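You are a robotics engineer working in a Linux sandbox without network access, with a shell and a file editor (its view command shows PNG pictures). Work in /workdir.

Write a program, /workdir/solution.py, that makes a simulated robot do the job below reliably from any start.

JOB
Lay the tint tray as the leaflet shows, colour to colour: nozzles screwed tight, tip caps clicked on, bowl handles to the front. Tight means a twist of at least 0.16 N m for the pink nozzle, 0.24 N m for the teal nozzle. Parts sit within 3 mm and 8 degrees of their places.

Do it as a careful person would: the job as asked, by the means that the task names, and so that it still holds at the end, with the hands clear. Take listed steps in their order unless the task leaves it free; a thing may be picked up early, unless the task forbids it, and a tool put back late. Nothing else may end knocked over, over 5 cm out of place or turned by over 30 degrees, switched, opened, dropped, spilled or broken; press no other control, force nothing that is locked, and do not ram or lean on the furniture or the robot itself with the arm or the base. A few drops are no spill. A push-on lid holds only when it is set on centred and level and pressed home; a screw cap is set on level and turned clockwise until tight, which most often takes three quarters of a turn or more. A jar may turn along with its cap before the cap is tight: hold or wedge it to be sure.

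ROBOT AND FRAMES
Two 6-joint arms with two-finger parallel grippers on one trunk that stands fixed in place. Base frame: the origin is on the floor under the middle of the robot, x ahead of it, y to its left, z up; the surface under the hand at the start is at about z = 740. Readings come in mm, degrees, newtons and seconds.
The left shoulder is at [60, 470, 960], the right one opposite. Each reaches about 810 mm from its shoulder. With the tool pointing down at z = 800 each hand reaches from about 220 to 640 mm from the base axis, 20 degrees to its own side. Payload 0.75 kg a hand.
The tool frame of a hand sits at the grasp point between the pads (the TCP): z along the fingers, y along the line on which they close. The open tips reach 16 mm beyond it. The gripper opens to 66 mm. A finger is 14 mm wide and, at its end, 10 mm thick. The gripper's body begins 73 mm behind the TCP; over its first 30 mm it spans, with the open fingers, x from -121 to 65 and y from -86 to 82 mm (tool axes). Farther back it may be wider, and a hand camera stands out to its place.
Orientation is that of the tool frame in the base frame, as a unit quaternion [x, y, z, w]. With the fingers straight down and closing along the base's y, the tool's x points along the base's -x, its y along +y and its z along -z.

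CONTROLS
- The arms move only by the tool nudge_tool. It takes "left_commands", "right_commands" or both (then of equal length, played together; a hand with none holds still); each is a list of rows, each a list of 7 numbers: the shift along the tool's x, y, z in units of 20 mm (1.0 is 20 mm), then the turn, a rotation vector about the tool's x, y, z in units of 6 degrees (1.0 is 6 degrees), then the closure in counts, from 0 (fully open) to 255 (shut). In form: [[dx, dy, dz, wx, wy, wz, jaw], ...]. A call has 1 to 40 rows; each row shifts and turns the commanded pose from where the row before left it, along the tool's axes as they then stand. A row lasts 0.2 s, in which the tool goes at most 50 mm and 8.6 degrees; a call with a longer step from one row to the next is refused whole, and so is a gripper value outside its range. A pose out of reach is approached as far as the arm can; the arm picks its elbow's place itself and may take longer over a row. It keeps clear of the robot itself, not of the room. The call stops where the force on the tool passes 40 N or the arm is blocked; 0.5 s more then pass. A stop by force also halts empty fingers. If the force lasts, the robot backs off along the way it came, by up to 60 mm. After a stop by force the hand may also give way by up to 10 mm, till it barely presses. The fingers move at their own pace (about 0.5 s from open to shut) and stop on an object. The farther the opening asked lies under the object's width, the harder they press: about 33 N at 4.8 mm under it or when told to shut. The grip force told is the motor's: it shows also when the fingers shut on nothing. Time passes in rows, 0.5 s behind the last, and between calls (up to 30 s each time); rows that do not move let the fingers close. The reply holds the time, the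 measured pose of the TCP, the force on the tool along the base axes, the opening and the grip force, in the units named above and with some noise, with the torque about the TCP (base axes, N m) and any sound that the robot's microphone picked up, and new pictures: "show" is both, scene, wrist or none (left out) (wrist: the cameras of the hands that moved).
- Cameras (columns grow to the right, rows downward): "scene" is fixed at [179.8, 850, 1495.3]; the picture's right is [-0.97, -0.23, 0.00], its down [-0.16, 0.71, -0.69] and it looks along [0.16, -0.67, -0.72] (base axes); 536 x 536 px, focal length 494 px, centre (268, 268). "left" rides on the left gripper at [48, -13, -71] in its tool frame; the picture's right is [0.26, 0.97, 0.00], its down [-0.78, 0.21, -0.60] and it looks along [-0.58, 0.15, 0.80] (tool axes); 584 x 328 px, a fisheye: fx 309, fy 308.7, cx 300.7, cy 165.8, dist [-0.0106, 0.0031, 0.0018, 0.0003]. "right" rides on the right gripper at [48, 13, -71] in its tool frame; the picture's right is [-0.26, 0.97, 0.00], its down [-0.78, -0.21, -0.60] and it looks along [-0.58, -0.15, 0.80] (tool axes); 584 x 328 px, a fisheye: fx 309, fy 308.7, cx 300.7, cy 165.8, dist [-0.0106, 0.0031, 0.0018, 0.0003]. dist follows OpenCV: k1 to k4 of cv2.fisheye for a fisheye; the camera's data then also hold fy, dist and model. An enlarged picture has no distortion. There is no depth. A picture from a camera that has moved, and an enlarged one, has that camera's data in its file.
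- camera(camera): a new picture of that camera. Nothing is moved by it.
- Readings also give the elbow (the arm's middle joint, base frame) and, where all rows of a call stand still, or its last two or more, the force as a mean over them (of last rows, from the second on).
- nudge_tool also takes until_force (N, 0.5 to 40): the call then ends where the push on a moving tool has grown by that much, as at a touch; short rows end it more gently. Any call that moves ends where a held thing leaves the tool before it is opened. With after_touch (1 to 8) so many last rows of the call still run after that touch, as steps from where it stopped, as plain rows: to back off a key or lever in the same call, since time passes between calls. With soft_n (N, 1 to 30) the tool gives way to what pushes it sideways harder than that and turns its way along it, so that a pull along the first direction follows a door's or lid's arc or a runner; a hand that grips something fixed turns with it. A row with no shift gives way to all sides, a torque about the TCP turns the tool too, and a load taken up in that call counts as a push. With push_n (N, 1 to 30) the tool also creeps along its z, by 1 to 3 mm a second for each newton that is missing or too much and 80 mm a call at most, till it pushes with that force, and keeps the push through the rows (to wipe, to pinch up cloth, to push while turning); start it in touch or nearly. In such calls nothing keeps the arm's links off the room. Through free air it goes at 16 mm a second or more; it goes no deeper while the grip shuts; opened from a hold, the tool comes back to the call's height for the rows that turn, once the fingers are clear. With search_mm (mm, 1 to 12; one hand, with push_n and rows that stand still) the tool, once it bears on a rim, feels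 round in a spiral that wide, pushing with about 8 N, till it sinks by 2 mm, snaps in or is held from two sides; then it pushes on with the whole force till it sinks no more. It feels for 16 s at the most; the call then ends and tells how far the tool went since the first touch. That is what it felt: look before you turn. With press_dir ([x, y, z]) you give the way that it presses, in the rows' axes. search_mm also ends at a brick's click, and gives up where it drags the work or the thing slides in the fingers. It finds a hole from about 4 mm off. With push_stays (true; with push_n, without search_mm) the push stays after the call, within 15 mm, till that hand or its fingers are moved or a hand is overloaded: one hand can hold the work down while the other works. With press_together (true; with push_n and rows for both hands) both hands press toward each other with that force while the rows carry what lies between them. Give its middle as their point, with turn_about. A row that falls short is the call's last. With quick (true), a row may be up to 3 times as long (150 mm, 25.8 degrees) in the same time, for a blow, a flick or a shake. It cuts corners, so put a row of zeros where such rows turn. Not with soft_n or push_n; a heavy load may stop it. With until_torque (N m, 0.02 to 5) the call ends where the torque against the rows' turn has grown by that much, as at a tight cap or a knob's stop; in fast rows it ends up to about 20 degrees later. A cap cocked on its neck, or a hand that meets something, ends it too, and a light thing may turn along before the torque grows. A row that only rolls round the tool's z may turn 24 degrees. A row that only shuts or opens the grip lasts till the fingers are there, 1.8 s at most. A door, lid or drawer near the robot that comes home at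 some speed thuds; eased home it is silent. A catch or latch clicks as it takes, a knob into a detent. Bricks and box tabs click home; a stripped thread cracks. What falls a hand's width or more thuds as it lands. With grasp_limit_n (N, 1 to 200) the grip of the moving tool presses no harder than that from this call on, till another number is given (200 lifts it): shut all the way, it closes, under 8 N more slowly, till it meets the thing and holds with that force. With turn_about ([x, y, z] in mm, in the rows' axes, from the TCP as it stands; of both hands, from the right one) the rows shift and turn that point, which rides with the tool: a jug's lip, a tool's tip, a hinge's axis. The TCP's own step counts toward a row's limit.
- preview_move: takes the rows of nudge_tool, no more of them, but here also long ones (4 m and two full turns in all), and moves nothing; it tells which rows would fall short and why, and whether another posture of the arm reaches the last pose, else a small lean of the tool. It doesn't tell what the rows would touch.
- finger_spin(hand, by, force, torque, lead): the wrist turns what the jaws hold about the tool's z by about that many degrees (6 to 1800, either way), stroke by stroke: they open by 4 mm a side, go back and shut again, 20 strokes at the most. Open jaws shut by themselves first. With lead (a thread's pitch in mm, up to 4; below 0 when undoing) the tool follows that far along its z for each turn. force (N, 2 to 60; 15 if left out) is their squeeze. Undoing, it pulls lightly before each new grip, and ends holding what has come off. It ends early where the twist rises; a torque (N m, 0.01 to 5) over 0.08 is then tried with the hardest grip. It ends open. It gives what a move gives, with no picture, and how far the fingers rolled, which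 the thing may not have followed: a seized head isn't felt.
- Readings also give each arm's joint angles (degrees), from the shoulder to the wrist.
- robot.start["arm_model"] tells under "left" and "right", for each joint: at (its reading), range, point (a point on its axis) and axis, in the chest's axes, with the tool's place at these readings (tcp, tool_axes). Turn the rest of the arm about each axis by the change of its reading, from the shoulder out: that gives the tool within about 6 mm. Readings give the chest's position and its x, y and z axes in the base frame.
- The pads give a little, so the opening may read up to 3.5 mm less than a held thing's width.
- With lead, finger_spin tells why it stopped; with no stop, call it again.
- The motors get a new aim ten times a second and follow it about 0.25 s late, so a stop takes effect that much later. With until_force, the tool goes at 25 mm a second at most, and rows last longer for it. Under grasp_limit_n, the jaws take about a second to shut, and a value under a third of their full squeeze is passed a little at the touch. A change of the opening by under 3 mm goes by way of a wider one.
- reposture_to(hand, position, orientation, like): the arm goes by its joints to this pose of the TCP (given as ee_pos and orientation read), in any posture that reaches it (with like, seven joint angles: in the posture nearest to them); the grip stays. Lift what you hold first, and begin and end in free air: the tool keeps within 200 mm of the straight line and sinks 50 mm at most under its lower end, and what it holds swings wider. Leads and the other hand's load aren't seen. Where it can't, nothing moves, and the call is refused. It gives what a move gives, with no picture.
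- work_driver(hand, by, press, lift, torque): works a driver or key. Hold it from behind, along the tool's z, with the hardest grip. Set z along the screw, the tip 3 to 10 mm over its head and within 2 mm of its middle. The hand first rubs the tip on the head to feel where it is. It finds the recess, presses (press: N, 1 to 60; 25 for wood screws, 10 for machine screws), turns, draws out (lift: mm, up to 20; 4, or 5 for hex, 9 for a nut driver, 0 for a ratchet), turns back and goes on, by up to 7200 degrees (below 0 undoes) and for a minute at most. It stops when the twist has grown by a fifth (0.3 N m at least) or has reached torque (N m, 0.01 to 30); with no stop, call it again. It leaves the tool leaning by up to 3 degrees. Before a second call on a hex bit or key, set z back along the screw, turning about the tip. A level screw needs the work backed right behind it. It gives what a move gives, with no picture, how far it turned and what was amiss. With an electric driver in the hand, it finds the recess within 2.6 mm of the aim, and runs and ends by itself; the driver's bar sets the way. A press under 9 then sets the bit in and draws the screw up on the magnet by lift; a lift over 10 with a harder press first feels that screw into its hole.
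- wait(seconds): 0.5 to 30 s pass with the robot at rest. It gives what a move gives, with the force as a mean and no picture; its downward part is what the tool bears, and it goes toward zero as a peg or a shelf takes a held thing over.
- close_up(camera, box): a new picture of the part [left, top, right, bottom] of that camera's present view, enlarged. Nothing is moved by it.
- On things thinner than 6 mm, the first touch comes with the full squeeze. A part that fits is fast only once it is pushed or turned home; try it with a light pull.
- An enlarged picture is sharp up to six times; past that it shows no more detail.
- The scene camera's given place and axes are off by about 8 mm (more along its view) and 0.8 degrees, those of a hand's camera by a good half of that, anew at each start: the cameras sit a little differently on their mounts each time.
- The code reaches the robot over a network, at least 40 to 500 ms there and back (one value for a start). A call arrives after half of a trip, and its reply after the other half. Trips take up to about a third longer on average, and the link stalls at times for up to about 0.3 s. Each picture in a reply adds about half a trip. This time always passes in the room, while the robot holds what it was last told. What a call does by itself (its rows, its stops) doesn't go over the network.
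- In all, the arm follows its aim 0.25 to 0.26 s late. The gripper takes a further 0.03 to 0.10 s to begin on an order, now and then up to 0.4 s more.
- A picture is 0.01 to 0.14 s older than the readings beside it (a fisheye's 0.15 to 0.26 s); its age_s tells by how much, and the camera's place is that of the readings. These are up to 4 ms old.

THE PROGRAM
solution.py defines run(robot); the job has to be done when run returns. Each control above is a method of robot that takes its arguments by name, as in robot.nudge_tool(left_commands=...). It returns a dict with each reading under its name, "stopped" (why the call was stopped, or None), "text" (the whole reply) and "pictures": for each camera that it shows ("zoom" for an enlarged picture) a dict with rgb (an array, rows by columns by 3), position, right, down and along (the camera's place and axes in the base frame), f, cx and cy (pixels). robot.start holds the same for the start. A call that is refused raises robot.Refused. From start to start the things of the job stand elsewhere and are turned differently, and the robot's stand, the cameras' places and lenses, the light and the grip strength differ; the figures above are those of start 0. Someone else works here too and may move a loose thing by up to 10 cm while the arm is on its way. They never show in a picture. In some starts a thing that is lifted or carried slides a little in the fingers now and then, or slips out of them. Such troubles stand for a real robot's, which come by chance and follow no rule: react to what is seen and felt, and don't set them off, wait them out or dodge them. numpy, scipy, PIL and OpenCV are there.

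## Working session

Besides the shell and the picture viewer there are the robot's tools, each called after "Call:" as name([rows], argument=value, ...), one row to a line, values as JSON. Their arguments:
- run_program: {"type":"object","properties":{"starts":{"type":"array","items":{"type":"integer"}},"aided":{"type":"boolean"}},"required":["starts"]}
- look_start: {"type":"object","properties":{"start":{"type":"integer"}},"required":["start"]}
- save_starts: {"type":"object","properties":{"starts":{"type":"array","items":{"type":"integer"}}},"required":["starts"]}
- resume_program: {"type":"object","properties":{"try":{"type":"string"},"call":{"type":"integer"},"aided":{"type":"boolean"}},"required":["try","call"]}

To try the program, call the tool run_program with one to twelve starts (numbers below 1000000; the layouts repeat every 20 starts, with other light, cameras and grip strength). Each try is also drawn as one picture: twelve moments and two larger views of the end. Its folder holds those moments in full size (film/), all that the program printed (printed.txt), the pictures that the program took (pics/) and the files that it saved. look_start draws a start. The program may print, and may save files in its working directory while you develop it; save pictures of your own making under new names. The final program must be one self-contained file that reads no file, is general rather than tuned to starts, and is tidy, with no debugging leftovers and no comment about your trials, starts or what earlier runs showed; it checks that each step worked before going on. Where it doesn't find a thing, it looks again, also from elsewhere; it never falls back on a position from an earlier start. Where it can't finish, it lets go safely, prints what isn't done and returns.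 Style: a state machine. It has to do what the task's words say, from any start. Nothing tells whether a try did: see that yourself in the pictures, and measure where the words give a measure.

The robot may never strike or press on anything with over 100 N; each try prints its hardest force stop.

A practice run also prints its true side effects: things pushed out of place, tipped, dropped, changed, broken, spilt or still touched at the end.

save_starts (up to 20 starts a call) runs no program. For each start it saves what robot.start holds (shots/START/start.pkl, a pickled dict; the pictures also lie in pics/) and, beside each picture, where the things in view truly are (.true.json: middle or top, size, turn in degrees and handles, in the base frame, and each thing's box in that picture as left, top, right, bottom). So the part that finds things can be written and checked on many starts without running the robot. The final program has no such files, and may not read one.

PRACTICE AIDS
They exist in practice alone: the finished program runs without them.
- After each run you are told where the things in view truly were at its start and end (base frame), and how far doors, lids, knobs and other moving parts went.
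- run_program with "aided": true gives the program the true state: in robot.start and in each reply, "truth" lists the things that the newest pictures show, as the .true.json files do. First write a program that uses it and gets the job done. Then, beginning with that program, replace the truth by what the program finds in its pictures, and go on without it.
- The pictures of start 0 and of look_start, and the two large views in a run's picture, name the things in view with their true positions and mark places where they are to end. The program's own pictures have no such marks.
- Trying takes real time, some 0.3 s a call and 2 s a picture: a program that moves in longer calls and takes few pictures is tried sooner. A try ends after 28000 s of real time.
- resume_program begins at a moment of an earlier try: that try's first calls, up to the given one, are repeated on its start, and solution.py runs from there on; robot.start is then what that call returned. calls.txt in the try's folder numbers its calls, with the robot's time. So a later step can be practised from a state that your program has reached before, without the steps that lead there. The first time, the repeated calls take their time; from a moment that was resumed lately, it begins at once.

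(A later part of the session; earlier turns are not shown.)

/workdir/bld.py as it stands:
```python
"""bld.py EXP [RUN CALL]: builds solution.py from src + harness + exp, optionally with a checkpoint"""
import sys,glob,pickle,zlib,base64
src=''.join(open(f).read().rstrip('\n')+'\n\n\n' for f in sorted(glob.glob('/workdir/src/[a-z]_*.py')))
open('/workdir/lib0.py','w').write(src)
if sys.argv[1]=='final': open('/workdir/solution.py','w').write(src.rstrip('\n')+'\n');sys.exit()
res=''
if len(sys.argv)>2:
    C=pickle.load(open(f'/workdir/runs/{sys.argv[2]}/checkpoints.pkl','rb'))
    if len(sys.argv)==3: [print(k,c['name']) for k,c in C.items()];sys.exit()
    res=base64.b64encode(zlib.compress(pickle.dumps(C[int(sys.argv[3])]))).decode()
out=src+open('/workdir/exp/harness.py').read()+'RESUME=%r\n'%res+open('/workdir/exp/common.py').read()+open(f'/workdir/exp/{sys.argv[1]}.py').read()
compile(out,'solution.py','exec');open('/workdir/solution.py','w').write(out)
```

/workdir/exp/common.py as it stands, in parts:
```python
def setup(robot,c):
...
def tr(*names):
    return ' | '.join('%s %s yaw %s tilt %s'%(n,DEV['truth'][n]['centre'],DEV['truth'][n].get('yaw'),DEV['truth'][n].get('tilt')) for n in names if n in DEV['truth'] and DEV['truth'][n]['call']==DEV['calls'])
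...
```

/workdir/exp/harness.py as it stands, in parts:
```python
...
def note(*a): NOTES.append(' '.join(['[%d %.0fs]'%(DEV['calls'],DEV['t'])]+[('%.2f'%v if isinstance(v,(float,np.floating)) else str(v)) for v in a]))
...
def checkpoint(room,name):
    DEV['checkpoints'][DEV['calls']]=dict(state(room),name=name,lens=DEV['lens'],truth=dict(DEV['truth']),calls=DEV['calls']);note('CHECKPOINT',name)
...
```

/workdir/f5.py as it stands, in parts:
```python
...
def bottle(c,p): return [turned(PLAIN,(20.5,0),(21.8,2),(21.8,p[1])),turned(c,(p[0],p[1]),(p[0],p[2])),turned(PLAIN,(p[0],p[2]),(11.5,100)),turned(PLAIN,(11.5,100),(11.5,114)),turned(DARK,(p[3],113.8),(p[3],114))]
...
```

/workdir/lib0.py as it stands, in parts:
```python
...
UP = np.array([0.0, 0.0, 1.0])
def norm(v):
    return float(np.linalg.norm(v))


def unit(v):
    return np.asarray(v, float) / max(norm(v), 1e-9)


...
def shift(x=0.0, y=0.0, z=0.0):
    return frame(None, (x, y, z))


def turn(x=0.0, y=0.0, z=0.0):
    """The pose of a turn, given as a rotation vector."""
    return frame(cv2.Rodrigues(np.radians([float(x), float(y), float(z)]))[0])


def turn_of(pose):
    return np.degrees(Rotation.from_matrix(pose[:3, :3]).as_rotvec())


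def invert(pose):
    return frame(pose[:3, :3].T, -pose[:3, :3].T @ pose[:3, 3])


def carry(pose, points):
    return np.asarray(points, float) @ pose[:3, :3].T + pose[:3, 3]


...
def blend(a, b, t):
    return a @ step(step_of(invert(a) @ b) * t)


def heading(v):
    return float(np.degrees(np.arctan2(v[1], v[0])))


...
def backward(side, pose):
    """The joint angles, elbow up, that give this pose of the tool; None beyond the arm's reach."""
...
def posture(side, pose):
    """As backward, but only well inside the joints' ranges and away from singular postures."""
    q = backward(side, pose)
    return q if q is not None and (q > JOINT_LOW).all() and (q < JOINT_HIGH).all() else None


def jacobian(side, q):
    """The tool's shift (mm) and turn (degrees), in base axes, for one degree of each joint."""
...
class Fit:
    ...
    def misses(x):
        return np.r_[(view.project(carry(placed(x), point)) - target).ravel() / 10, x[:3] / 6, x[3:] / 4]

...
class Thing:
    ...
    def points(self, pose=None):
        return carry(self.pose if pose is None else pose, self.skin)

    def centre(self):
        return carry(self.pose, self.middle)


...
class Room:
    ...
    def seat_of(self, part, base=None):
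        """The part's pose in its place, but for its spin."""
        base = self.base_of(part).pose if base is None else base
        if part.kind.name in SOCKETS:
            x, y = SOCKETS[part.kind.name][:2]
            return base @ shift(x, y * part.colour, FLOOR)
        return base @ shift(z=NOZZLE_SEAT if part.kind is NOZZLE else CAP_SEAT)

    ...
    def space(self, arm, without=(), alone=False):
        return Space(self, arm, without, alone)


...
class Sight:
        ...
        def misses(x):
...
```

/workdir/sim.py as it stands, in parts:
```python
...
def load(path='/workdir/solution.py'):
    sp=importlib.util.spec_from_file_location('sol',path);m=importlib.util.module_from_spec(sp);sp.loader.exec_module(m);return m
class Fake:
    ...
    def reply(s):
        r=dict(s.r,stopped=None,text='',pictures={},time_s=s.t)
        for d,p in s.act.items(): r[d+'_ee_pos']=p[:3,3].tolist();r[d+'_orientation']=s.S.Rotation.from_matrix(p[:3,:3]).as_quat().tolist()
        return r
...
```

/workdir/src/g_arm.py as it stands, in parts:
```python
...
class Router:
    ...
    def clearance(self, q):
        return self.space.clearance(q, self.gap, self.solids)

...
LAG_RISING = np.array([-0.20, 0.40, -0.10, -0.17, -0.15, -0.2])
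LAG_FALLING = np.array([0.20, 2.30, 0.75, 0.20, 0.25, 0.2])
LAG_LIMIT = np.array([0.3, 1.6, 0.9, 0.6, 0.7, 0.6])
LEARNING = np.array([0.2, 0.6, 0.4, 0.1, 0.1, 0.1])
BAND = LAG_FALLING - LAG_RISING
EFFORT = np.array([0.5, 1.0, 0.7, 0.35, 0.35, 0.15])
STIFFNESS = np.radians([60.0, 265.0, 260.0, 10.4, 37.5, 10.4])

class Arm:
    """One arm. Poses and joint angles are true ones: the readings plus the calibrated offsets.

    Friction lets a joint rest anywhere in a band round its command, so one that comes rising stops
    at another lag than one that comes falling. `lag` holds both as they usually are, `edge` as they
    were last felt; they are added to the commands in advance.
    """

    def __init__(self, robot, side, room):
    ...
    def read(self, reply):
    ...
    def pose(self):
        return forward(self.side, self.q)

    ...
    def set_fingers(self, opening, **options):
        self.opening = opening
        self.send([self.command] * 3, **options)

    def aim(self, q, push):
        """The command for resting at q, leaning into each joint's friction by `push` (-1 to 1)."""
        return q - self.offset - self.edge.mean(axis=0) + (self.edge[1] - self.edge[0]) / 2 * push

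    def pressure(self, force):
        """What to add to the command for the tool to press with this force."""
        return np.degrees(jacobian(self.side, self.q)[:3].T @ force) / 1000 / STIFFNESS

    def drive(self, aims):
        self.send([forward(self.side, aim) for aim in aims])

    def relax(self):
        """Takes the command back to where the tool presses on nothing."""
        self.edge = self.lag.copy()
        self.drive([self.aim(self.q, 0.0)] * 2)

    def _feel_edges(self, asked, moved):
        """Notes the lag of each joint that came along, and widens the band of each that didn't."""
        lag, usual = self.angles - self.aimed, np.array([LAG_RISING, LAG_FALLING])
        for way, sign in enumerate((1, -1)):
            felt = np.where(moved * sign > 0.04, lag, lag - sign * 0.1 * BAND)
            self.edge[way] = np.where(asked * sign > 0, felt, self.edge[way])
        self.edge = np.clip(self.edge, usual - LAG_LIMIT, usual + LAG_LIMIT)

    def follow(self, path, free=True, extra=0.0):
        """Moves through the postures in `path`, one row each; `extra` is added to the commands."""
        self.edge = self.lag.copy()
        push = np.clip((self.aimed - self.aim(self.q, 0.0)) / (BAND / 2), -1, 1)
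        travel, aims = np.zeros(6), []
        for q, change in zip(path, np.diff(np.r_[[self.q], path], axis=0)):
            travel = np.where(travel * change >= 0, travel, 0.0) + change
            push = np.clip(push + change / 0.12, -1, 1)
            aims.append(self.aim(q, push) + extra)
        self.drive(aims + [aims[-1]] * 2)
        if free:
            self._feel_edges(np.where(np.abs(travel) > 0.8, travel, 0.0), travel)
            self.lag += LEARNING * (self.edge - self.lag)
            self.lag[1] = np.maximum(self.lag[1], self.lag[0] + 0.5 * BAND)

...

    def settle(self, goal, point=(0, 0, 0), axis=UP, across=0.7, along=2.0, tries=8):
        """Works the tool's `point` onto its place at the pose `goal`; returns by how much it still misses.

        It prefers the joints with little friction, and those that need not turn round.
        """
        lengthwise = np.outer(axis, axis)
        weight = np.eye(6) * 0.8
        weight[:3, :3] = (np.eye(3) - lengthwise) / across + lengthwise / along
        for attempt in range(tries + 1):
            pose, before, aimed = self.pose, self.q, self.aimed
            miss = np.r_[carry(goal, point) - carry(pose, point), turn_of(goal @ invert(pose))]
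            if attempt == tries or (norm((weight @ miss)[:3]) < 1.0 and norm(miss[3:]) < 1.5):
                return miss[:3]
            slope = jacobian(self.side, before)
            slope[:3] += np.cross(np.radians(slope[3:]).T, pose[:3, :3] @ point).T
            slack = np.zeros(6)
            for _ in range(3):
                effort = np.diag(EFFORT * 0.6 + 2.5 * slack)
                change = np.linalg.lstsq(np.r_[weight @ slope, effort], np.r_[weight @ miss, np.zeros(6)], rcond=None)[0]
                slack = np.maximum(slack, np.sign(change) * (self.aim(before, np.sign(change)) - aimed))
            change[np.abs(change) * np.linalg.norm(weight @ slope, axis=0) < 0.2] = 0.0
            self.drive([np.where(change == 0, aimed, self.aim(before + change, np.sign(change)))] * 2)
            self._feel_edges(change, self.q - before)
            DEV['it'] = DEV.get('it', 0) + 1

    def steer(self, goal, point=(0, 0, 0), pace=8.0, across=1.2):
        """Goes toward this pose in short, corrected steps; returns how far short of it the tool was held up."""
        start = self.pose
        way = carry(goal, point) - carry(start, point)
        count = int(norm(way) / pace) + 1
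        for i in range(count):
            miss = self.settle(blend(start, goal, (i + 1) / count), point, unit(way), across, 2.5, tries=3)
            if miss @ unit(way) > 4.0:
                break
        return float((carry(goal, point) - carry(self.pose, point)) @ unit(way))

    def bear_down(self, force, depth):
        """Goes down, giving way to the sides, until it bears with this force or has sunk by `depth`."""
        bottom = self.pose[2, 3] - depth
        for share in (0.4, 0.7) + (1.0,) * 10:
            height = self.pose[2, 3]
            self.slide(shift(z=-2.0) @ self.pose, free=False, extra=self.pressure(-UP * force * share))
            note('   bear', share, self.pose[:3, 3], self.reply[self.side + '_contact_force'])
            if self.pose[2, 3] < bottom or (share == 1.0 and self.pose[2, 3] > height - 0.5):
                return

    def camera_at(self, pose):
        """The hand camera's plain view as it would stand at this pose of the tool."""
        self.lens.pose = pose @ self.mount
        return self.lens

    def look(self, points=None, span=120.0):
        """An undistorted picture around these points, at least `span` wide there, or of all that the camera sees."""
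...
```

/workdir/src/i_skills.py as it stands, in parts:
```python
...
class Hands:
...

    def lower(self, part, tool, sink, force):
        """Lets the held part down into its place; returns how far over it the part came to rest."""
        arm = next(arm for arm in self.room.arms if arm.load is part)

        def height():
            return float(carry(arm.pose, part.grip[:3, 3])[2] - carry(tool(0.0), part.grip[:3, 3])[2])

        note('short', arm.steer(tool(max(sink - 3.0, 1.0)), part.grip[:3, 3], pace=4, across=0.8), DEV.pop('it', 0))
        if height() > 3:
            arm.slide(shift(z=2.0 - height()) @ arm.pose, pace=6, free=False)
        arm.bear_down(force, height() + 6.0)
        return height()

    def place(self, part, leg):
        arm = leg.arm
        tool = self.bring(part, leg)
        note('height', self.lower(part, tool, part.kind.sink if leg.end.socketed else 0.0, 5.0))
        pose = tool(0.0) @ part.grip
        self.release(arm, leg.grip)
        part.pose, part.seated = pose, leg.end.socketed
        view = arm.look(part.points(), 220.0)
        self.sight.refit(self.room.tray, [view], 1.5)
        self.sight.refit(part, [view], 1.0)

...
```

```bash
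cd /workdir && python - <<'E'
p='src/g_arm.py';s=open(p).read()
s=s.replace("LAG_LIMIT = np.array([0.3, 1.6, 0.9, 0.6, 0.7, 0.6])","LAG_LIMIT = np.array([0.4, 1.6, 1.0, 0.9, 1.0, 0.6])")
a=s.index('    def relax');b=s.index('    def follow')
s=s[:a]+'''    def relax(self):
        """Takes the command back to where the tool presses on nothing."""
        self.edge = self.lag.copy()
        self.drive([self.aim(self.q, 0.0)] * 2)

    def bearing(self):
        """The force with which a tool on its way down bears on what is under it, by the shoulder's lag."""
        return float((self.lag[0] - self.angles + self.aimed)[1] / self.pressure(-UP)[1])

    def _feel_edges(self, asked, moved, force=0.0):
        """A joint that has moved stands at an edge of its band; one that has not is still inside it."""
        lag, short = self.angles - self.aimed, 0.1 * BAND * np.sign(asked)
        inside = np.clip(lag - short, *self.edge) + short
        change = lag - np.where(moved > 0.04, self.edge[0], np.where(moved < -0.04, self.edge[1], inside))
        nearer = np.abs(lag - self.edge).argmin(axis=0) == [[0], [1]]
        usual = np.array([LAG_RISING, LAG_FALLING])
        loaded = usual + self.pressure(force * UP)
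        self.edge = np.clip(self.edge + change * np.where(nearer, 1.0, COUPLING), np.minimum(usual, loaded) - LAG_LIMIT,
                            np.maximum(usual, loaded) + LAG_LIMIT)

'''+s[b:]
s=s.replace("EFFORT = np.array(","COUPLING = np.array([0.7, 0.2, 0.6, 0.8, 0.8, 0.8])\nEFFORT = np.array(")
s=s.replace("self._feel_edges(np.where(np.abs(travel) > 0.8, travel, 0.0), travel)","self._feel_edges(np.zeros(6), np.where(np.abs(travel) > 0.8, travel, 0.0))")
a=s.index('    def settle');b=s.index('    def steer')
s=s[:a]+'''    def miss(self, goal, point):
        return np.r_[carry(goal, point) - carry(self.pose, point), turn_of(goal @ invert(self.pose))]

    def correct(self, goal, point, weight, force=0.0):
        """One step toward the goal, by the joints with little friction and those that need not turn round."""
        before, aimed, miss = self.q, self.aimed, weight @ self.miss(goal, point)
        slope = jacobian(self.side, before)
        slope[:3] += np.cross(np.radians(slope[3:]).T, self.pose[:3, :3] @ point).T
        slack = np.zeros(6)
        for _ in range(3):
            effort = np.diag(EFFORT * 0.6 + 2.5 * slack) / max(1.0, norm(miss) / 6)
            change = np.linalg.lstsq(np.r_[weight @ slope, effort], np.r_[miss, np.zeros(6)], rcond=None)[0]
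            slack = np.maximum(slack, np.sign(change) * (self.aim(before, np.sign(change)) - aimed))
        change[np.abs(change) * np.linalg.norm(weight @ slope, axis=0) < 0.2] = 0.0
        self.drive([np.where(change == 0, aimed, self.aim(before + change, np.sign(change)))] * 2)
        self._feel_edges(change, self.q - before, force)
        DEV['it'] = DEV.get('it', 0) + 1

    def settle(self, goal, point=(0, 0, 0), axis=UP, across=0.7, along=2.0, tries=8):
        """Works the tool's `point` onto its place at the pose `goal`; returns by how much it still misses."""
        weight = weighting(axis, across, along)
        for _ in range(tries):
            miss = self.miss(goal, point)
            if norm((weight @ miss)[:3]) < 1.0 and norm(miss[3:]) < 1.5:
                break
            self.correct(goal, point, weight)
        return self.miss(goal, point)[:3]

'''+s[b:]
a=s.index('    def bear_down');b=s.index('    def camera_at')
s=s[:a]+'''    def bear_down(self, goal, point, force, pace=3.0, across=0.8):
        """Goes down to the goal, keeping plumb over it, or till it bears with this force; returns the height left."""
        weight, held_up = weighting(UP, across, 1.2), False
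        for _ in range(40):
            height = -self.miss(goal, point)[2]
            if height < 0.8 or (held_up and self.bearing() > force):
                break
            if held_up and self.bearing() > 1.0:
                self.edge += self.pressure(UP * max(1.0, force / 6))
            self.correct(shift(z=max(height - (1.0 if held_up else pace), 0.0)) @ goal, point, weight, force)
            held_up = -self.miss(goal, point)[2] > height - (0.6 if held_up else 0.35 * min(pace, height))
            note('   bear', -self.miss(goal, point), self.bearing(), self.reply[self.side + '_contact_force'])
        return -self.miss(goal, point)[2]

'''+s[b:]
s=s.replace('''class Arm:''','''def weighting(axis, across, along):
    """Scales a miss of the tool by its tolerances across and along an axis."""
    lengthwise, weight = np.outer(axis, axis), np.eye(6) * 0.8
    weight[:3, :3] = (np.eye(3) - lengthwise) / across + lengthwise / along
    return weight


class Arm:''')
open(p,'w').write(s)
p='src/i_skills.py';s=open(p).read()
a=s.index('    def lower');b=s.index('    def place')
s=s[:a]+'''    def lower(self, arm, tool, sink, force):
        """Lets the held part down into its place; returns how far over it the part came to rest."""
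        foot = arm.load.grip[:3, 3]
        if sink > 16 and arm.bear_down(tool(sink - 5.0), foot, force) > 2.5:
            return -arm.miss(tool(0.0), foot)[2]
        return arm.bear_down(tool(-6.0), foot, force, *((6.0, 2.5) if sink > 16 else (3.0, 0.8))) - 6.0

'''+s[b:]
s=s.replace("self.lower(part, tool, part.kind.sink","self.lower(arm, tool, part.kind.sink")
open(p,'w').write(s)
E
cat > exp/x3.py <<'E'
def work(robot,c):
    room,sight,hands=setup(robot,c)
    part=room.parts[2];arm=next(a for a in room.arms if a.load);bottle=room.parts[0]
    spin=heading(part.pose[:3,0])-heading(bottle.pose[:3,0])
    tool=lambda h:bottle.pose@shift(z=100+h)@turn(z=spin)@invert(part.grip)
    ray=unit(np.r_[(part.centre()-(arm.pose@arm.mount)[:3,3])[:2],0])
    for d in(0,1.2,2.4,-1.2,.6,1.8):
        t=lambda h:shift(*ray*d)@tool(h)
        arm.settle(t(17),part.grip[:3,3],across=0.5)
        h=hands.lower(arm,t,14,5.0);v=arm.look(part.points(),120)
        note('TRY',d,'height',h,'off',(part.pose[:3,3]-room.seat_of(part)[:3,3])[:2],tr('pink nozzle','pink banded bottle'))
        if h<9: break
        arm.relax();arm.steer(t(18),part.grip[:3,3],pace=10)
    checkpoint(room,'nozzle on')
    grip=part.grip;foot=grip[:3,3];centre=room.seat_of(part)[:3,3]
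    def at(a,z): return shift(centre[0],centre[1],z)@turn(z=a)@invert(grip)
    a0=heading(part.pose[:3,0]);sp=room.space(arm,[part,bottle])
    ok=[a for a in range(-90,91,5) if (q:=posture(arm.side,at(a0+a,part.pose[2,3]))) is not None and sp.clearance(q,42)>3];note('range',ok)
    hi,lo=min(max(ok),35),max(min(ok),-35);a=0
    for stroke in range(14):
        while a>lo:
            a=max(a-12,lo);z=carry(arm.pose,foot)[2]
            qs=[backward(arm.side,blend(arm.pose,at(a0+a,z),k/3)) for k in(1,2,3)]
            arm.follow(qs,free=False,extra=arm.pressure(-UP*4))
            note('   turn',a,-arm.miss(at(a0+a,centre[2]),foot),'twist',arm.twist,arm.reply[arm.side+'_ft_torque'])
            if abs(arm.twist)>0.4: break
        v=arm.look(part.points(),120);note('STROKE',stroke,tr('pink nozzle','pink banded bottle'))
        if abs(arm.twist)>0.4: break
        z=carry(arm.pose,foot)[2]
        arm.relax();arm.set_fingers(42);arm.load=None;a=hi
        arm.follow([backward(arm.side,at(a0+b,z)) for b in np.linspace(lo,hi,9)[1:]]);note('back',arm.settle(at(a0+a,z),foot,along=1.2),DEV.pop('it',0))
        arm.set_fingers(0,grasp_limit_n=30);arm.load=part;note('gap',arm.gap)
    arm.relax();arm.set_fingers(42);arm.load=None;v=arm.look(part.points(),120);note(tr('pink nozzle','pink banded bottle'))
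E
python bld.py x3 016_start2
```

```text
156 nozzle picked
171 nozzle over
```

```bash
cd /workdir; ls; wc -l src/* exp/*; cat src/a_geom.py src/b_view.py
```

```text
bld.py
dbg.py
dev.py
exp
f1.py
f2.py
f3.py
f4.py
f5.py
fit0.py
lay.py
lg.py
lib0.py
mk.sh
mont.py
obs1.pkl
old
ov.py
p1.py
pics
r1.py
runs
shots
sim.py
solution.py
src
start0
tab.py
  159 src/a_geom.py
  268 src/b_view.py
  134 src/c_shapes.py
   87 src/d_parts.py
  130 src/e_room.py
  122 src/f_plan.py
  344 src/g_arm.py
  128 src/h_sight.py
   97 src/i_skills.py
   30 exp/common.py
   18 exp/e1.py
   31 exp/e2.py
   12 exp/e3.py
   39 exp/e4.py
   72 exp/e5.py
   28 exp/e6.py
   29 exp/e7.py
   72 exp/harness.py
   11 exp/x1.py
   19 exp/x2.py
   33 exp/x3.py
 1863 total
"""Lays the tint tray: bottles, nozzles, tip caps, tubes, brushes and bowls, in the leaflet's order.

Units are mm, degrees and newtons; poses are 4 x 4 matrices in the base frame.
"""
import functools
import itertools

import cv2
import numpy as np
from scipy.ndimage import gaussian_filter1d
from scipy.optimize import least_squares
from scipy.spatial import ConvexHull, cKDTree
from scipy.spatial.distance import cdist
from scipy.spatial.transform import Rotation

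# ---------------------------------------------------------------- geometry

UP = np.array([0.0, 0.0, 1.0])


def norm(v):
    return float(np.linalg.norm(v))


def unit(v):
    return np.asarray(v, float) / max(norm(v), 1e-9)


def wrap(angle):
    return (angle + 180.0) % 360.0 - 180.0


def angle_between(a, b):
    return float(np.degrees(np.arccos(np.clip(unit(a) @ unit(b), -1.0, 1.0))))


def frame(rotation=None, place=(0, 0, 0)):
    pose = np.eye(4)
    if rotation is not None:
        pose[:3, :3] = rotation
    pose[:3, 3] = place
    return pose


def shift(x=0.0, y=0.0, z=0.0):
    return frame(None, (x, y, z))


def turn(x=0.0, y=0.0, z=0.0):
    """The pose of a turn, given as a rotation vector."""
    return frame(cv2.Rodrigues(np.radians([float(x), float(y), float(z)]))[0])


def turn_of(pose):
    return np.degrees(Rotation.from_matrix(pose[:3, :3]).as_rotvec())


def invert(pose):
    return frame(pose[:3, :3].T, -pose[:3, :3].T @ pose[:3, 3])


def carry(pose, points):
    return np.asarray(points, float) @ pose[:3, :3].T + pose[:3, 3]


def step(x):
    """The pose of three shifts and three turns."""
    return shift(*x[:3]) @ turn(*x[3:6])


def step_of(pose):
    return np.r_[pose[:3, 3], turn_of(pose)]


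def blend(a, b, t):
    return a @ step(step_of(invert(a) @ b) * t)


def heading(v):
    return float(np.degrees(np.arctan2(v[1], v[0])))


def squared_up(rotation):
    u, _, vt = np.linalg.svd(rotation)
    return u @ vt


# ---------------------------------------------------------------- the arms' kinematics

SHOULDER = {"left": np.array([60.0, 470.0, 960.0]), "right": np.array([60.0, -470.0, 960.0])}
UPPER_ARM = np.array([59.55, 0.0, 300.0])
FOREARM = 300.0
HAND = 199.7
JOINT_LOW = np.array([-150.0, -95.0, 20.0, -160.0, 12.0, -168.0])
JOINT_HIGH = np.array([150.0, 68.0, 160.0, 160.0, 120.0, 168.0])


def _about_z(angle):
    c, s = np.cos(np.radians(angle)), np.sin(np.radians(angle))
    return np.array([[c, -s, 0.0], [s, c, 0.0], [0.0, 0.0, 1.0]])


def _about_y(angle):
    c, s = np.cos(np.radians(angle)), np.sin(np.radians(angle))
    return np.array([[c, 0.0, s], [0.0, 1.0, 0.0], [-s, 0.0, c]])


def links(side, q):
    """The elbow, the wrist and the tool's pose at the joint angles q."""
    waist = _about_z(q[0])
    elbow = SHOULDER[side] + waist @ _about_y(q[1]) @ UPPER_ARM
    forearm = waist @ _about_y(q[1] + q[2])
    wrist = elbow + FOREARM * forearm[:, 2]
    tool = forearm @ _about_z(-q[3]) @ _about_y(q[4]) @ _about_z(-q[5])
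    return elbow, wrist, frame(tool, wrist + HAND * tool[:, 2])


def forward(side, q):
    return links(side, q)[2]


def backward(side, pose):
    """The joint angles, elbow up, that give this pose of the tool; None beyond the arm's reach."""
    w = pose[:3, 3] - HAND * pose[:3, 2] - SHOULDER[side]
    upper = norm(UPPER_ARM)
    crook = np.arctan2(UPPER_ARM[0], UPPER_ARM[2])
    cosine = (w @ w - upper ** 2 - FOREARM ** 2) / (2 * upper * FOREARM)
    if abs(cosine) > 1:
        return None
    bend = np.arccos(cosine)
    lean = np.arctan2(np.hypot(w[0], w[1]), w[2]) - np.arctan2(FOREARM * np.sin(bend), upper + FOREARM * cosine)
    q0, q1, q2 = np.degrees([np.arctan2(w[1], w[0]), lean - crook, bend + crook])
    m = (_about_z(q0) @ _about_y(q1 + q2)).T @ pose[:3, :3]
    hand = [-np.arctan2(m[1, 2], m[0, 2]), np.arccos(np.clip(m[2, 2], -1, 1)), -np.arctan2(m[2, 1], -m[2, 0])]
    return np.r_[q0, q1, q2, np.degrees(hand)]


def posture(side, pose):
    """As backward, but only well inside the joints' ranges and away from singular postures."""
    q = backward(side, pose)
    return q if q is not None and (q > JOINT_LOW).all() and (q < JOINT_HIGH).all() else None


def jacobian(side, q):
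    """The tool's shift (mm) and turn (degrees), in base axes, for one degree of each joint."""
    pose = forward(side, q)
    columns = []
    for change in np.eye(6) * 0.01:
        moved = forward(side, q + change)
        spin = moved[:3, :3] @ pose[:3, :3].T
        columns.append(np.r_[moved[:3, 3] - pose[:3, 3], np.degrees([spin[2, 1], spin[0, 2], spin[1, 0]])] / 0.01)
    return np.array(columns).T


def pointing(place, yaw, lean=0.0):
    """The tool pointing down, leaning by `lean` toward the heading `yaw`, its camera behind."""
    return shift(*place) @ turn(z=yaw) @ turn(y=180.0 - lean)


# ---------------------------------------------------------------- pictures and outlines

PINK, TEAL, DARK, PLAIN = 1, -1, 2, 0


def camera_pose(picture):
    axes = np.c_[picture["right"], picture["down"], picture["along"]]
    return frame(squared_up(axes), picture["position"])


class View:
    """A picture and the pose of the camera that took it."""

    def __init__(self, picture, pose=None):
        self.given = camera_pose(picture)
        self.pose = self.given if pose is None else pose
        self.focal = np.array([picture["f"], picture.get("fy", picture["f"])], float)
        self.centre = np.array([picture["cx"], picture["cy"]], float)
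        self.dist = picture["dist"] if picture.get("model") == "fisheye" else None
        self.doubt, self.side = 0.7, None
        self.rgb = picture["rgb"]
        self.size = np.array(self.rgb.shape[1::-1], float)
        colour = self.rgb.astype(np.float32)
        self.redness = colour[..., 0] - colour[..., 1]
        self.whiteness = np.ascontiguousarray(colour.min(axis=2))
        hue = self.redness / (np.maximum(colour[..., 0], colour[..., 1]) + 12.0)
        self.tint = np.clip((hue - 0.17) / 0.08, 0, 1) - np.clip((-hue - 0.30) / 0.12, 0, 1)

    def pixels(self, local):
        """The pixels of points that are given in the camera's own axes."""
        if self.dist is None:
            return self.centre + self.focal * local[..., :2] / np.maximum(local[..., 2:], 1e-3)
        radius = np.hypot(local[..., 0], local[..., 1]) + 1e-9
        angle = np.arctan2(radius, local[..., 2])
        bent = angle * np.polyval(np.r_[self.dist[::-1], 1.0], angle ** 2)
        return self.centre + self.focal * local[..., :2] * (bent / radius)[..., None]

    def project(self, points):
        return self.pixels(carry(invert(self.pose), points))

    def on_level(self, pixels, height):
        """The points at this height that an undistorted picture shows at these pixels."""
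        flat = (np.atleast_2d(pixels) - self.centre) / self.focal
        rays = np.c_[flat, np.ones(len(flat))] @ self.pose[:3, :3].T
        return self.pose[:3, 3] + rays * ((height - self.pose[2, 3]) / np.minimum(rays[:, 2], -1e-3))[:, None]

    def inside(self, pixels, margin=3.0):
        return ((pixels > margin) & (pixels < self.size - margin)).all(axis=-1)

    def scale_at(self, point):
        """Pixels to the mm at this point."""
        return self.focal[0] / max(norm(point - self.pose[:3, 3]), 40.0)

    def box_around(self, points, span):
        """The part of the picture that shows these points, at least `span` wide where they are."""
        pixels = np.clip(self.project(points), 0, self.size)
        low, high = pixels.min(axis=0), pixels.max(axis=0)
        half = np.minimum(max((high - low).max() + 16, span * self.scale_at(np.mean(points, axis=0))), self.size) / 2
        middle = np.clip((low + high) / 2, half, self.size - half)
        return [int(v) for v in np.r_[middle - half, middle + half]]


def sample(image, pixels):
    grid = (pixels - 0.5).astype(np.float32)
    return cv2.remap(image, grid[..., 0], grid[..., 1], cv2.INTER_LINEAR, borderMode=cv2.BORDER_REPLICATE)


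def depth_inside(polygon, pixels):
    """How far the pixels lie inside a convex polygon; below zero outside."""
    edge = np.roll(polygon, -1, axis=0) - polygon
    normal = np.c_[edge[:, 1], -edge[:, 0]] / (np.linalg.norm(edge, axis=1)[:, None] + 1e-9)
    return ((polygon * normal).sum(axis=1) - pixels @ normal.T).min(axis=1)


class Patch:
    """A convex piece of a thing as one view shows it, with the rims of its bore, if it has one."""

    def __init__(self, view, pose, piece, slack):
        self.piece, self.colour, self.slack = piece, piece.colour, slack
        self.to_piece = invert(pose)
        eye = carry(self.to_piece, view.pose[:3, 3])
        self.front = piece.faces[piece.faces @ np.r_[eye, 1.0] > 0]
        self.loops = [self._loop(view, invert(view.pose) @ pose, points) for points in [piece.points] + piece.bore]
        self.low, self.high = self.loops[0][1].min(axis=0), self.loops[0][1].max(axis=0)

    @staticmethod
    def _loop(view, to_camera, points):
        pixels = view.pixels(carry(to_camera, points))
        order = cv2.convexHull(pixels.astype(np.float32), returnPoints=False).ravel()
        return points[order], pixels[order]

    def covers(self, pixels, margin):
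        """Which pixels it fills, or misses by less than the margin."""
        filled = ((pixels > self.low - margin) & (pixels < self.high + margin)).all(axis=1)
        if filled.any():
            filled &= depth_inside(self.loops[0][1], pixels) > -margin
            if len(self.loops) > 1:
                filled &= ~np.all([depth_inside(rim, pixels) > margin for _, rim in self.loops[1:]], axis=0)
        return filled

    def behind(self, points):
        """Which of these points of the room it cannot hide, since it lies behind them."""
        return (carry(self.to_piece, points) @ self.front[:, :3].T + self.front[:, 3] > -0.3).any(axis=1)

    def hides(self, points, pixels):
        hidden = self.covers(pixels, self.slack)
        if len(self.loops) > 1:
            hidden &= depth_inside(self.loops[-1][1], pixels) < self.slack
        return hidden & ~self.behind(points) if hidden.any() else hidden

    def border(self, spacing):
        """Points along the outline: in the thing's frame, as pixels, and their outward normals."""
        found = []
        for k, (points, pixels) in enumerate(self.loops):
            edge = np.roll(pixels, -1, axis=0) - pixels
            length = np.linalg.norm(edge, axis=1) + 1e-9
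            run = np.r_[0.0, np.cumsum(length)]
            count = int(np.clip(run[-1] / spacing, 16, 160))
            at = (np.arange(count) + 0.5) * run[-1] / count
            i = np.searchsorted(run, at) - 1
            t = ((at - run[i]) / length[i])[:, None]
            spot = pixels[i] + edge[i] * t
            normal = np.c_[edge[i, 1], -edge[i, 0]] / length[i, None] * (-1 if k else 1)
            keep = np.ones(count, bool)
            for m, (_, rim) in enumerate(self.loops):
                if k and m and m != k:
                    keep &= depth_inside(rim, spot) > 1.0
            point = points[i] * (1 - t) + np.roll(points, -1, axis=0)[i] * t
            found.append((point[keep], spot[keep], normal[keep]))
        return [np.concatenate(column) for column in zip(*found)]


def patches(view, pose, pieces, slack=0.0):
    """The pieces that lie in front of the camera and in its picture."""
    ahead = invert(view.pose)[2] @ pose
    found = [Patch(view, pose, piece, slack) for piece in pieces if (piece.points @ ahead[:3] + ahead[3]).max() > 30]
    return [patch for patch in found if (patch.high > 0).all() and (patch.low < view.size).all()]


def outline(view, pose, pieces, others=(), spacing=6.0):
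    """The visible colour borders of a thing: its points, their pixels, their normals and colours."""
    own = patches(view, pose, pieces)
    found = [(np.zeros((0, 3)), np.zeros((0, 2)), np.zeros((0, 2)), np.zeros(0))]
    for patch in own:
        point, spot, normal = patch.border(spacing)
        colour, place = np.full(len(point), patch.colour), carry(pose, point)
        rest = [other for other in own if other is not patch]
        if patch.colour == PLAIN:
            for other in rest:
                if other.colour in (PINK, TEAL):
                    joint = other.piece.distance(point) < 0.2
                    colour[joint & other.covers(spot + 2.0 * normal, -1.0) & other.behind(place)] = other.colour
            normal = -normal
        elif patch.colour != DARK and not patch.piece.bore:
            inward = patch.piece.points.mean(axis=0) - point
            place = carry(pose, point + 1.2 * inward / np.linalg.norm(inward, axis=1)[:, None])
        keep = view.inside(spot) & (colour != PLAIN)
        for other in rest + list(others):
            if not keep.any():
                break
            if other.colour == patch.colour != PLAIN:
                keep &= ~other.covers(spot + 2.0 * normal, other.slack + 0.5)
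            keep &= ~other.hides(place, spot - 2.0 * normal)
        found.append((point[keep], spot[keep], normal[keep], colour[keep]))
    return [np.concatenate(column) for column in zip(*found)]


def find_edges(view, spot, normal, colour, reach):
    """How far along each normal the picture's colour border lies, and whether there is one."""
    offsets = np.arange(-reach - 3.0, reach + 4.0)
    pixels = spot[:, None] + normal[:, None] * offsets[None, :, None]
    dark = (colour == DARK)[:, None]
    profile = np.where(dark, -sample(view.whiteness, pixels), sample(view.redness, pixels) * colour[:, None])
    fall = -gaussian_filter1d(profile, 1.0, axis=1, order=1)[:, 2:-2]
    inner, outer, offsets = profile[:, 1:-5], profile[:, 5:-1], offsets[2:-2]
    peak = (fall[:, 1:-1] >= fall[:, :-2]) & (fall[:, 1:-1] > fall[:, 2:])
    peak &= np.where(dark, inner > 0.9 * outer, (inner > 12) & (outer < 0.55 * inner + 2))
    merit = np.where(peak, np.minimum(fall[:, 1:-1], 15) * np.exp(-0.5 * (offsets[1:-1] / (0.8 * reach)) ** 2), 0)
    k, rows = merit.argmax(axis=1) + 1, np.arange(len(spot))
    before, top, after = fall[rows, k - 1], fall[rows, k], fall[rows, k + 1]
    offset = offsets[k] + 0.5 * (before - after) / np.minimum(before - 2 * top + after, -1e-6)
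    return offset, (merit.max(axis=1) > 2) & view.inside(spot + normal * offset[:, None])


class Fit:
    """A thing's pose, fitted to its outline in one or more views.

    `spread` is how far each of the pose's three shifts and three turns, in the axes of `about`,
    is expected to be off; a zero holds it fast. Each view may be off by its own `doubt` besides.
    """

    def __init__(self, views, pieces, pose, spread, about=None, others=None, reaches=(12, 8, 5, 3, 3)):
        self.views, self.pieces = views, pieces
        self.others = others or [()] * len(views)
        self.about = pose if about is None else about
        self.rest = invert(self.about) @ pose
        doubts = [view.doubt if len(views) > 1 else 0.0 for view in views]
        self.prior = 1.0 / np.maximum(np.r_[spread, np.repeat(doubts, 3)], 1e-4) ** 2
        self.x = np.zeros(len(self.prior))
        self.information = np.zeros((len(self.x), len(self.x)))
        self.found, self.expected = np.zeros(len(views), int), np.zeros(len(views), int)
        for reach in reaches:
            self._round(reach)
        self.pose = self.about @ step(self.x[:6]) @ self.rest
        self.count = int(self.found.sum())
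        self.support = self.count / max(self.expected.sum(), 1)

    def seen_in(self, k, change=0.0):
        """The pose as view k alone has it."""
        return self.about @ step(self.x[:6] + np.r_[self.x[6 + 3 * k:9 + 3 * k], 0, 0, 0] + change) @ self.rest

    def doubt_at(self, point):
        """How unsure the place of this point of the thing is."""
        slope = np.c_[np.eye(3), np.radians(np.cross(np.eye(3), carry(self.rest, point)).T)]
        return float(np.sqrt(np.trace(slope @ np.linalg.inv(self.information + np.diag(self.prior))[:6, :6] @ slope.T)))

    def _round(self, reach):
        error, slope, source = np.zeros(0), np.zeros((0, len(self.x))), np.zeros(0, int)
        for k, (view, others) in enumerate(zip(self.views, self.others)):
            point, spot, normal, colour = outline(view, self.seen_in(k), self.pieces, others)
            self.expected[k] = len(point)
            if len(point):
                offset, good = find_edges(view, spot, normal, colour, reach)
                here, *near = [(view.project(carry(self.seen_in(k, change), point[good])) * normal[good]).sum(axis=1)
                               for change in np.r_[np.zeros((1, 6)), np.eye(6) * 0.01]]
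                rows = np.zeros((good.sum(), len(self.x)))
                rows[:, :6] = (np.array(near) - here).T / 0.01
                rows[:, 6 + 3 * k:9 + 3 * k] = rows[:, :3]
                error, slope, source = np.r_[error, -offset[good]], np.r_[slope, rows], np.r_[source, [k] * len(rows)]
        scale, change = max(0.7, reach / 4.0), np.zeros(len(self.x))
        for _ in range(4):
            weight = 0.25 / (scale ** 2 + (error + slope @ change) ** 2)
            self.information = slope.T @ (slope * weight[:, None])
            change = -np.linalg.solve(self.information + np.diag(self.prior), slope.T @ (weight * error) + self.prior * self.x)
        self.x = self.x + change
        self.found = np.bincount(source[np.abs(error + slope @ change) < 1.6].astype(int), minlength=len(self.views))


def match_roughly(view, pose, pieces, reach):
    """The pose that slides, turns and scales a thing's outline onto its colours in the picture."""
    point, spot, normal, colour = outline(view, pose, pieces, spacing=12.0)
    if len(point) < 12:
        return pose
    tint = np.pad(cv2.GaussianBlur(view.tint, (0, 0), 2), 1)
    across, down = (grid.ravel() for grid in np.meshgrid(*[np.arange(-reach, reach + 1, 3)] * 2))

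    def tint_at(pixels):
        rows = np.clip(pixels[:, 1:] + down + 1, 0, tint.shape[0] - 1).astype(int)
        return tint[rows, np.clip(pixels[:, :1] + across + 1, 0, tint.shape[1] - 1).astype(int)]

    best, target, middle = -1.0, spot, spot.mean(axis=0)
    for roll in (-6, -3, 0, 3, 6):
        for size in (0.94, 1.0, 1.06):
            moved = middle + (spot - middle) @ turn(z=roll)[:2, :2].T * size
            merit = (colour[:, None] * (tint_at(moved - 3 * normal) - tint_at(moved + 4 * normal))).mean(axis=0)
            k = merit.argmax()
            if merit[k] > best:
                best, target = merit[k], moved + [across[k], down[k]]

    def placed(x):
        return view.pose @ step(x) @ invert(view.pose) @ pose

    def misses(x):
        return np.r_[(view.project(carry(placed(x), point)) - target).ravel() / 10, x[:3] / 6, x[3:] / 4]

    return placed(least_squares(misses, np.zeros(6)).x)
```

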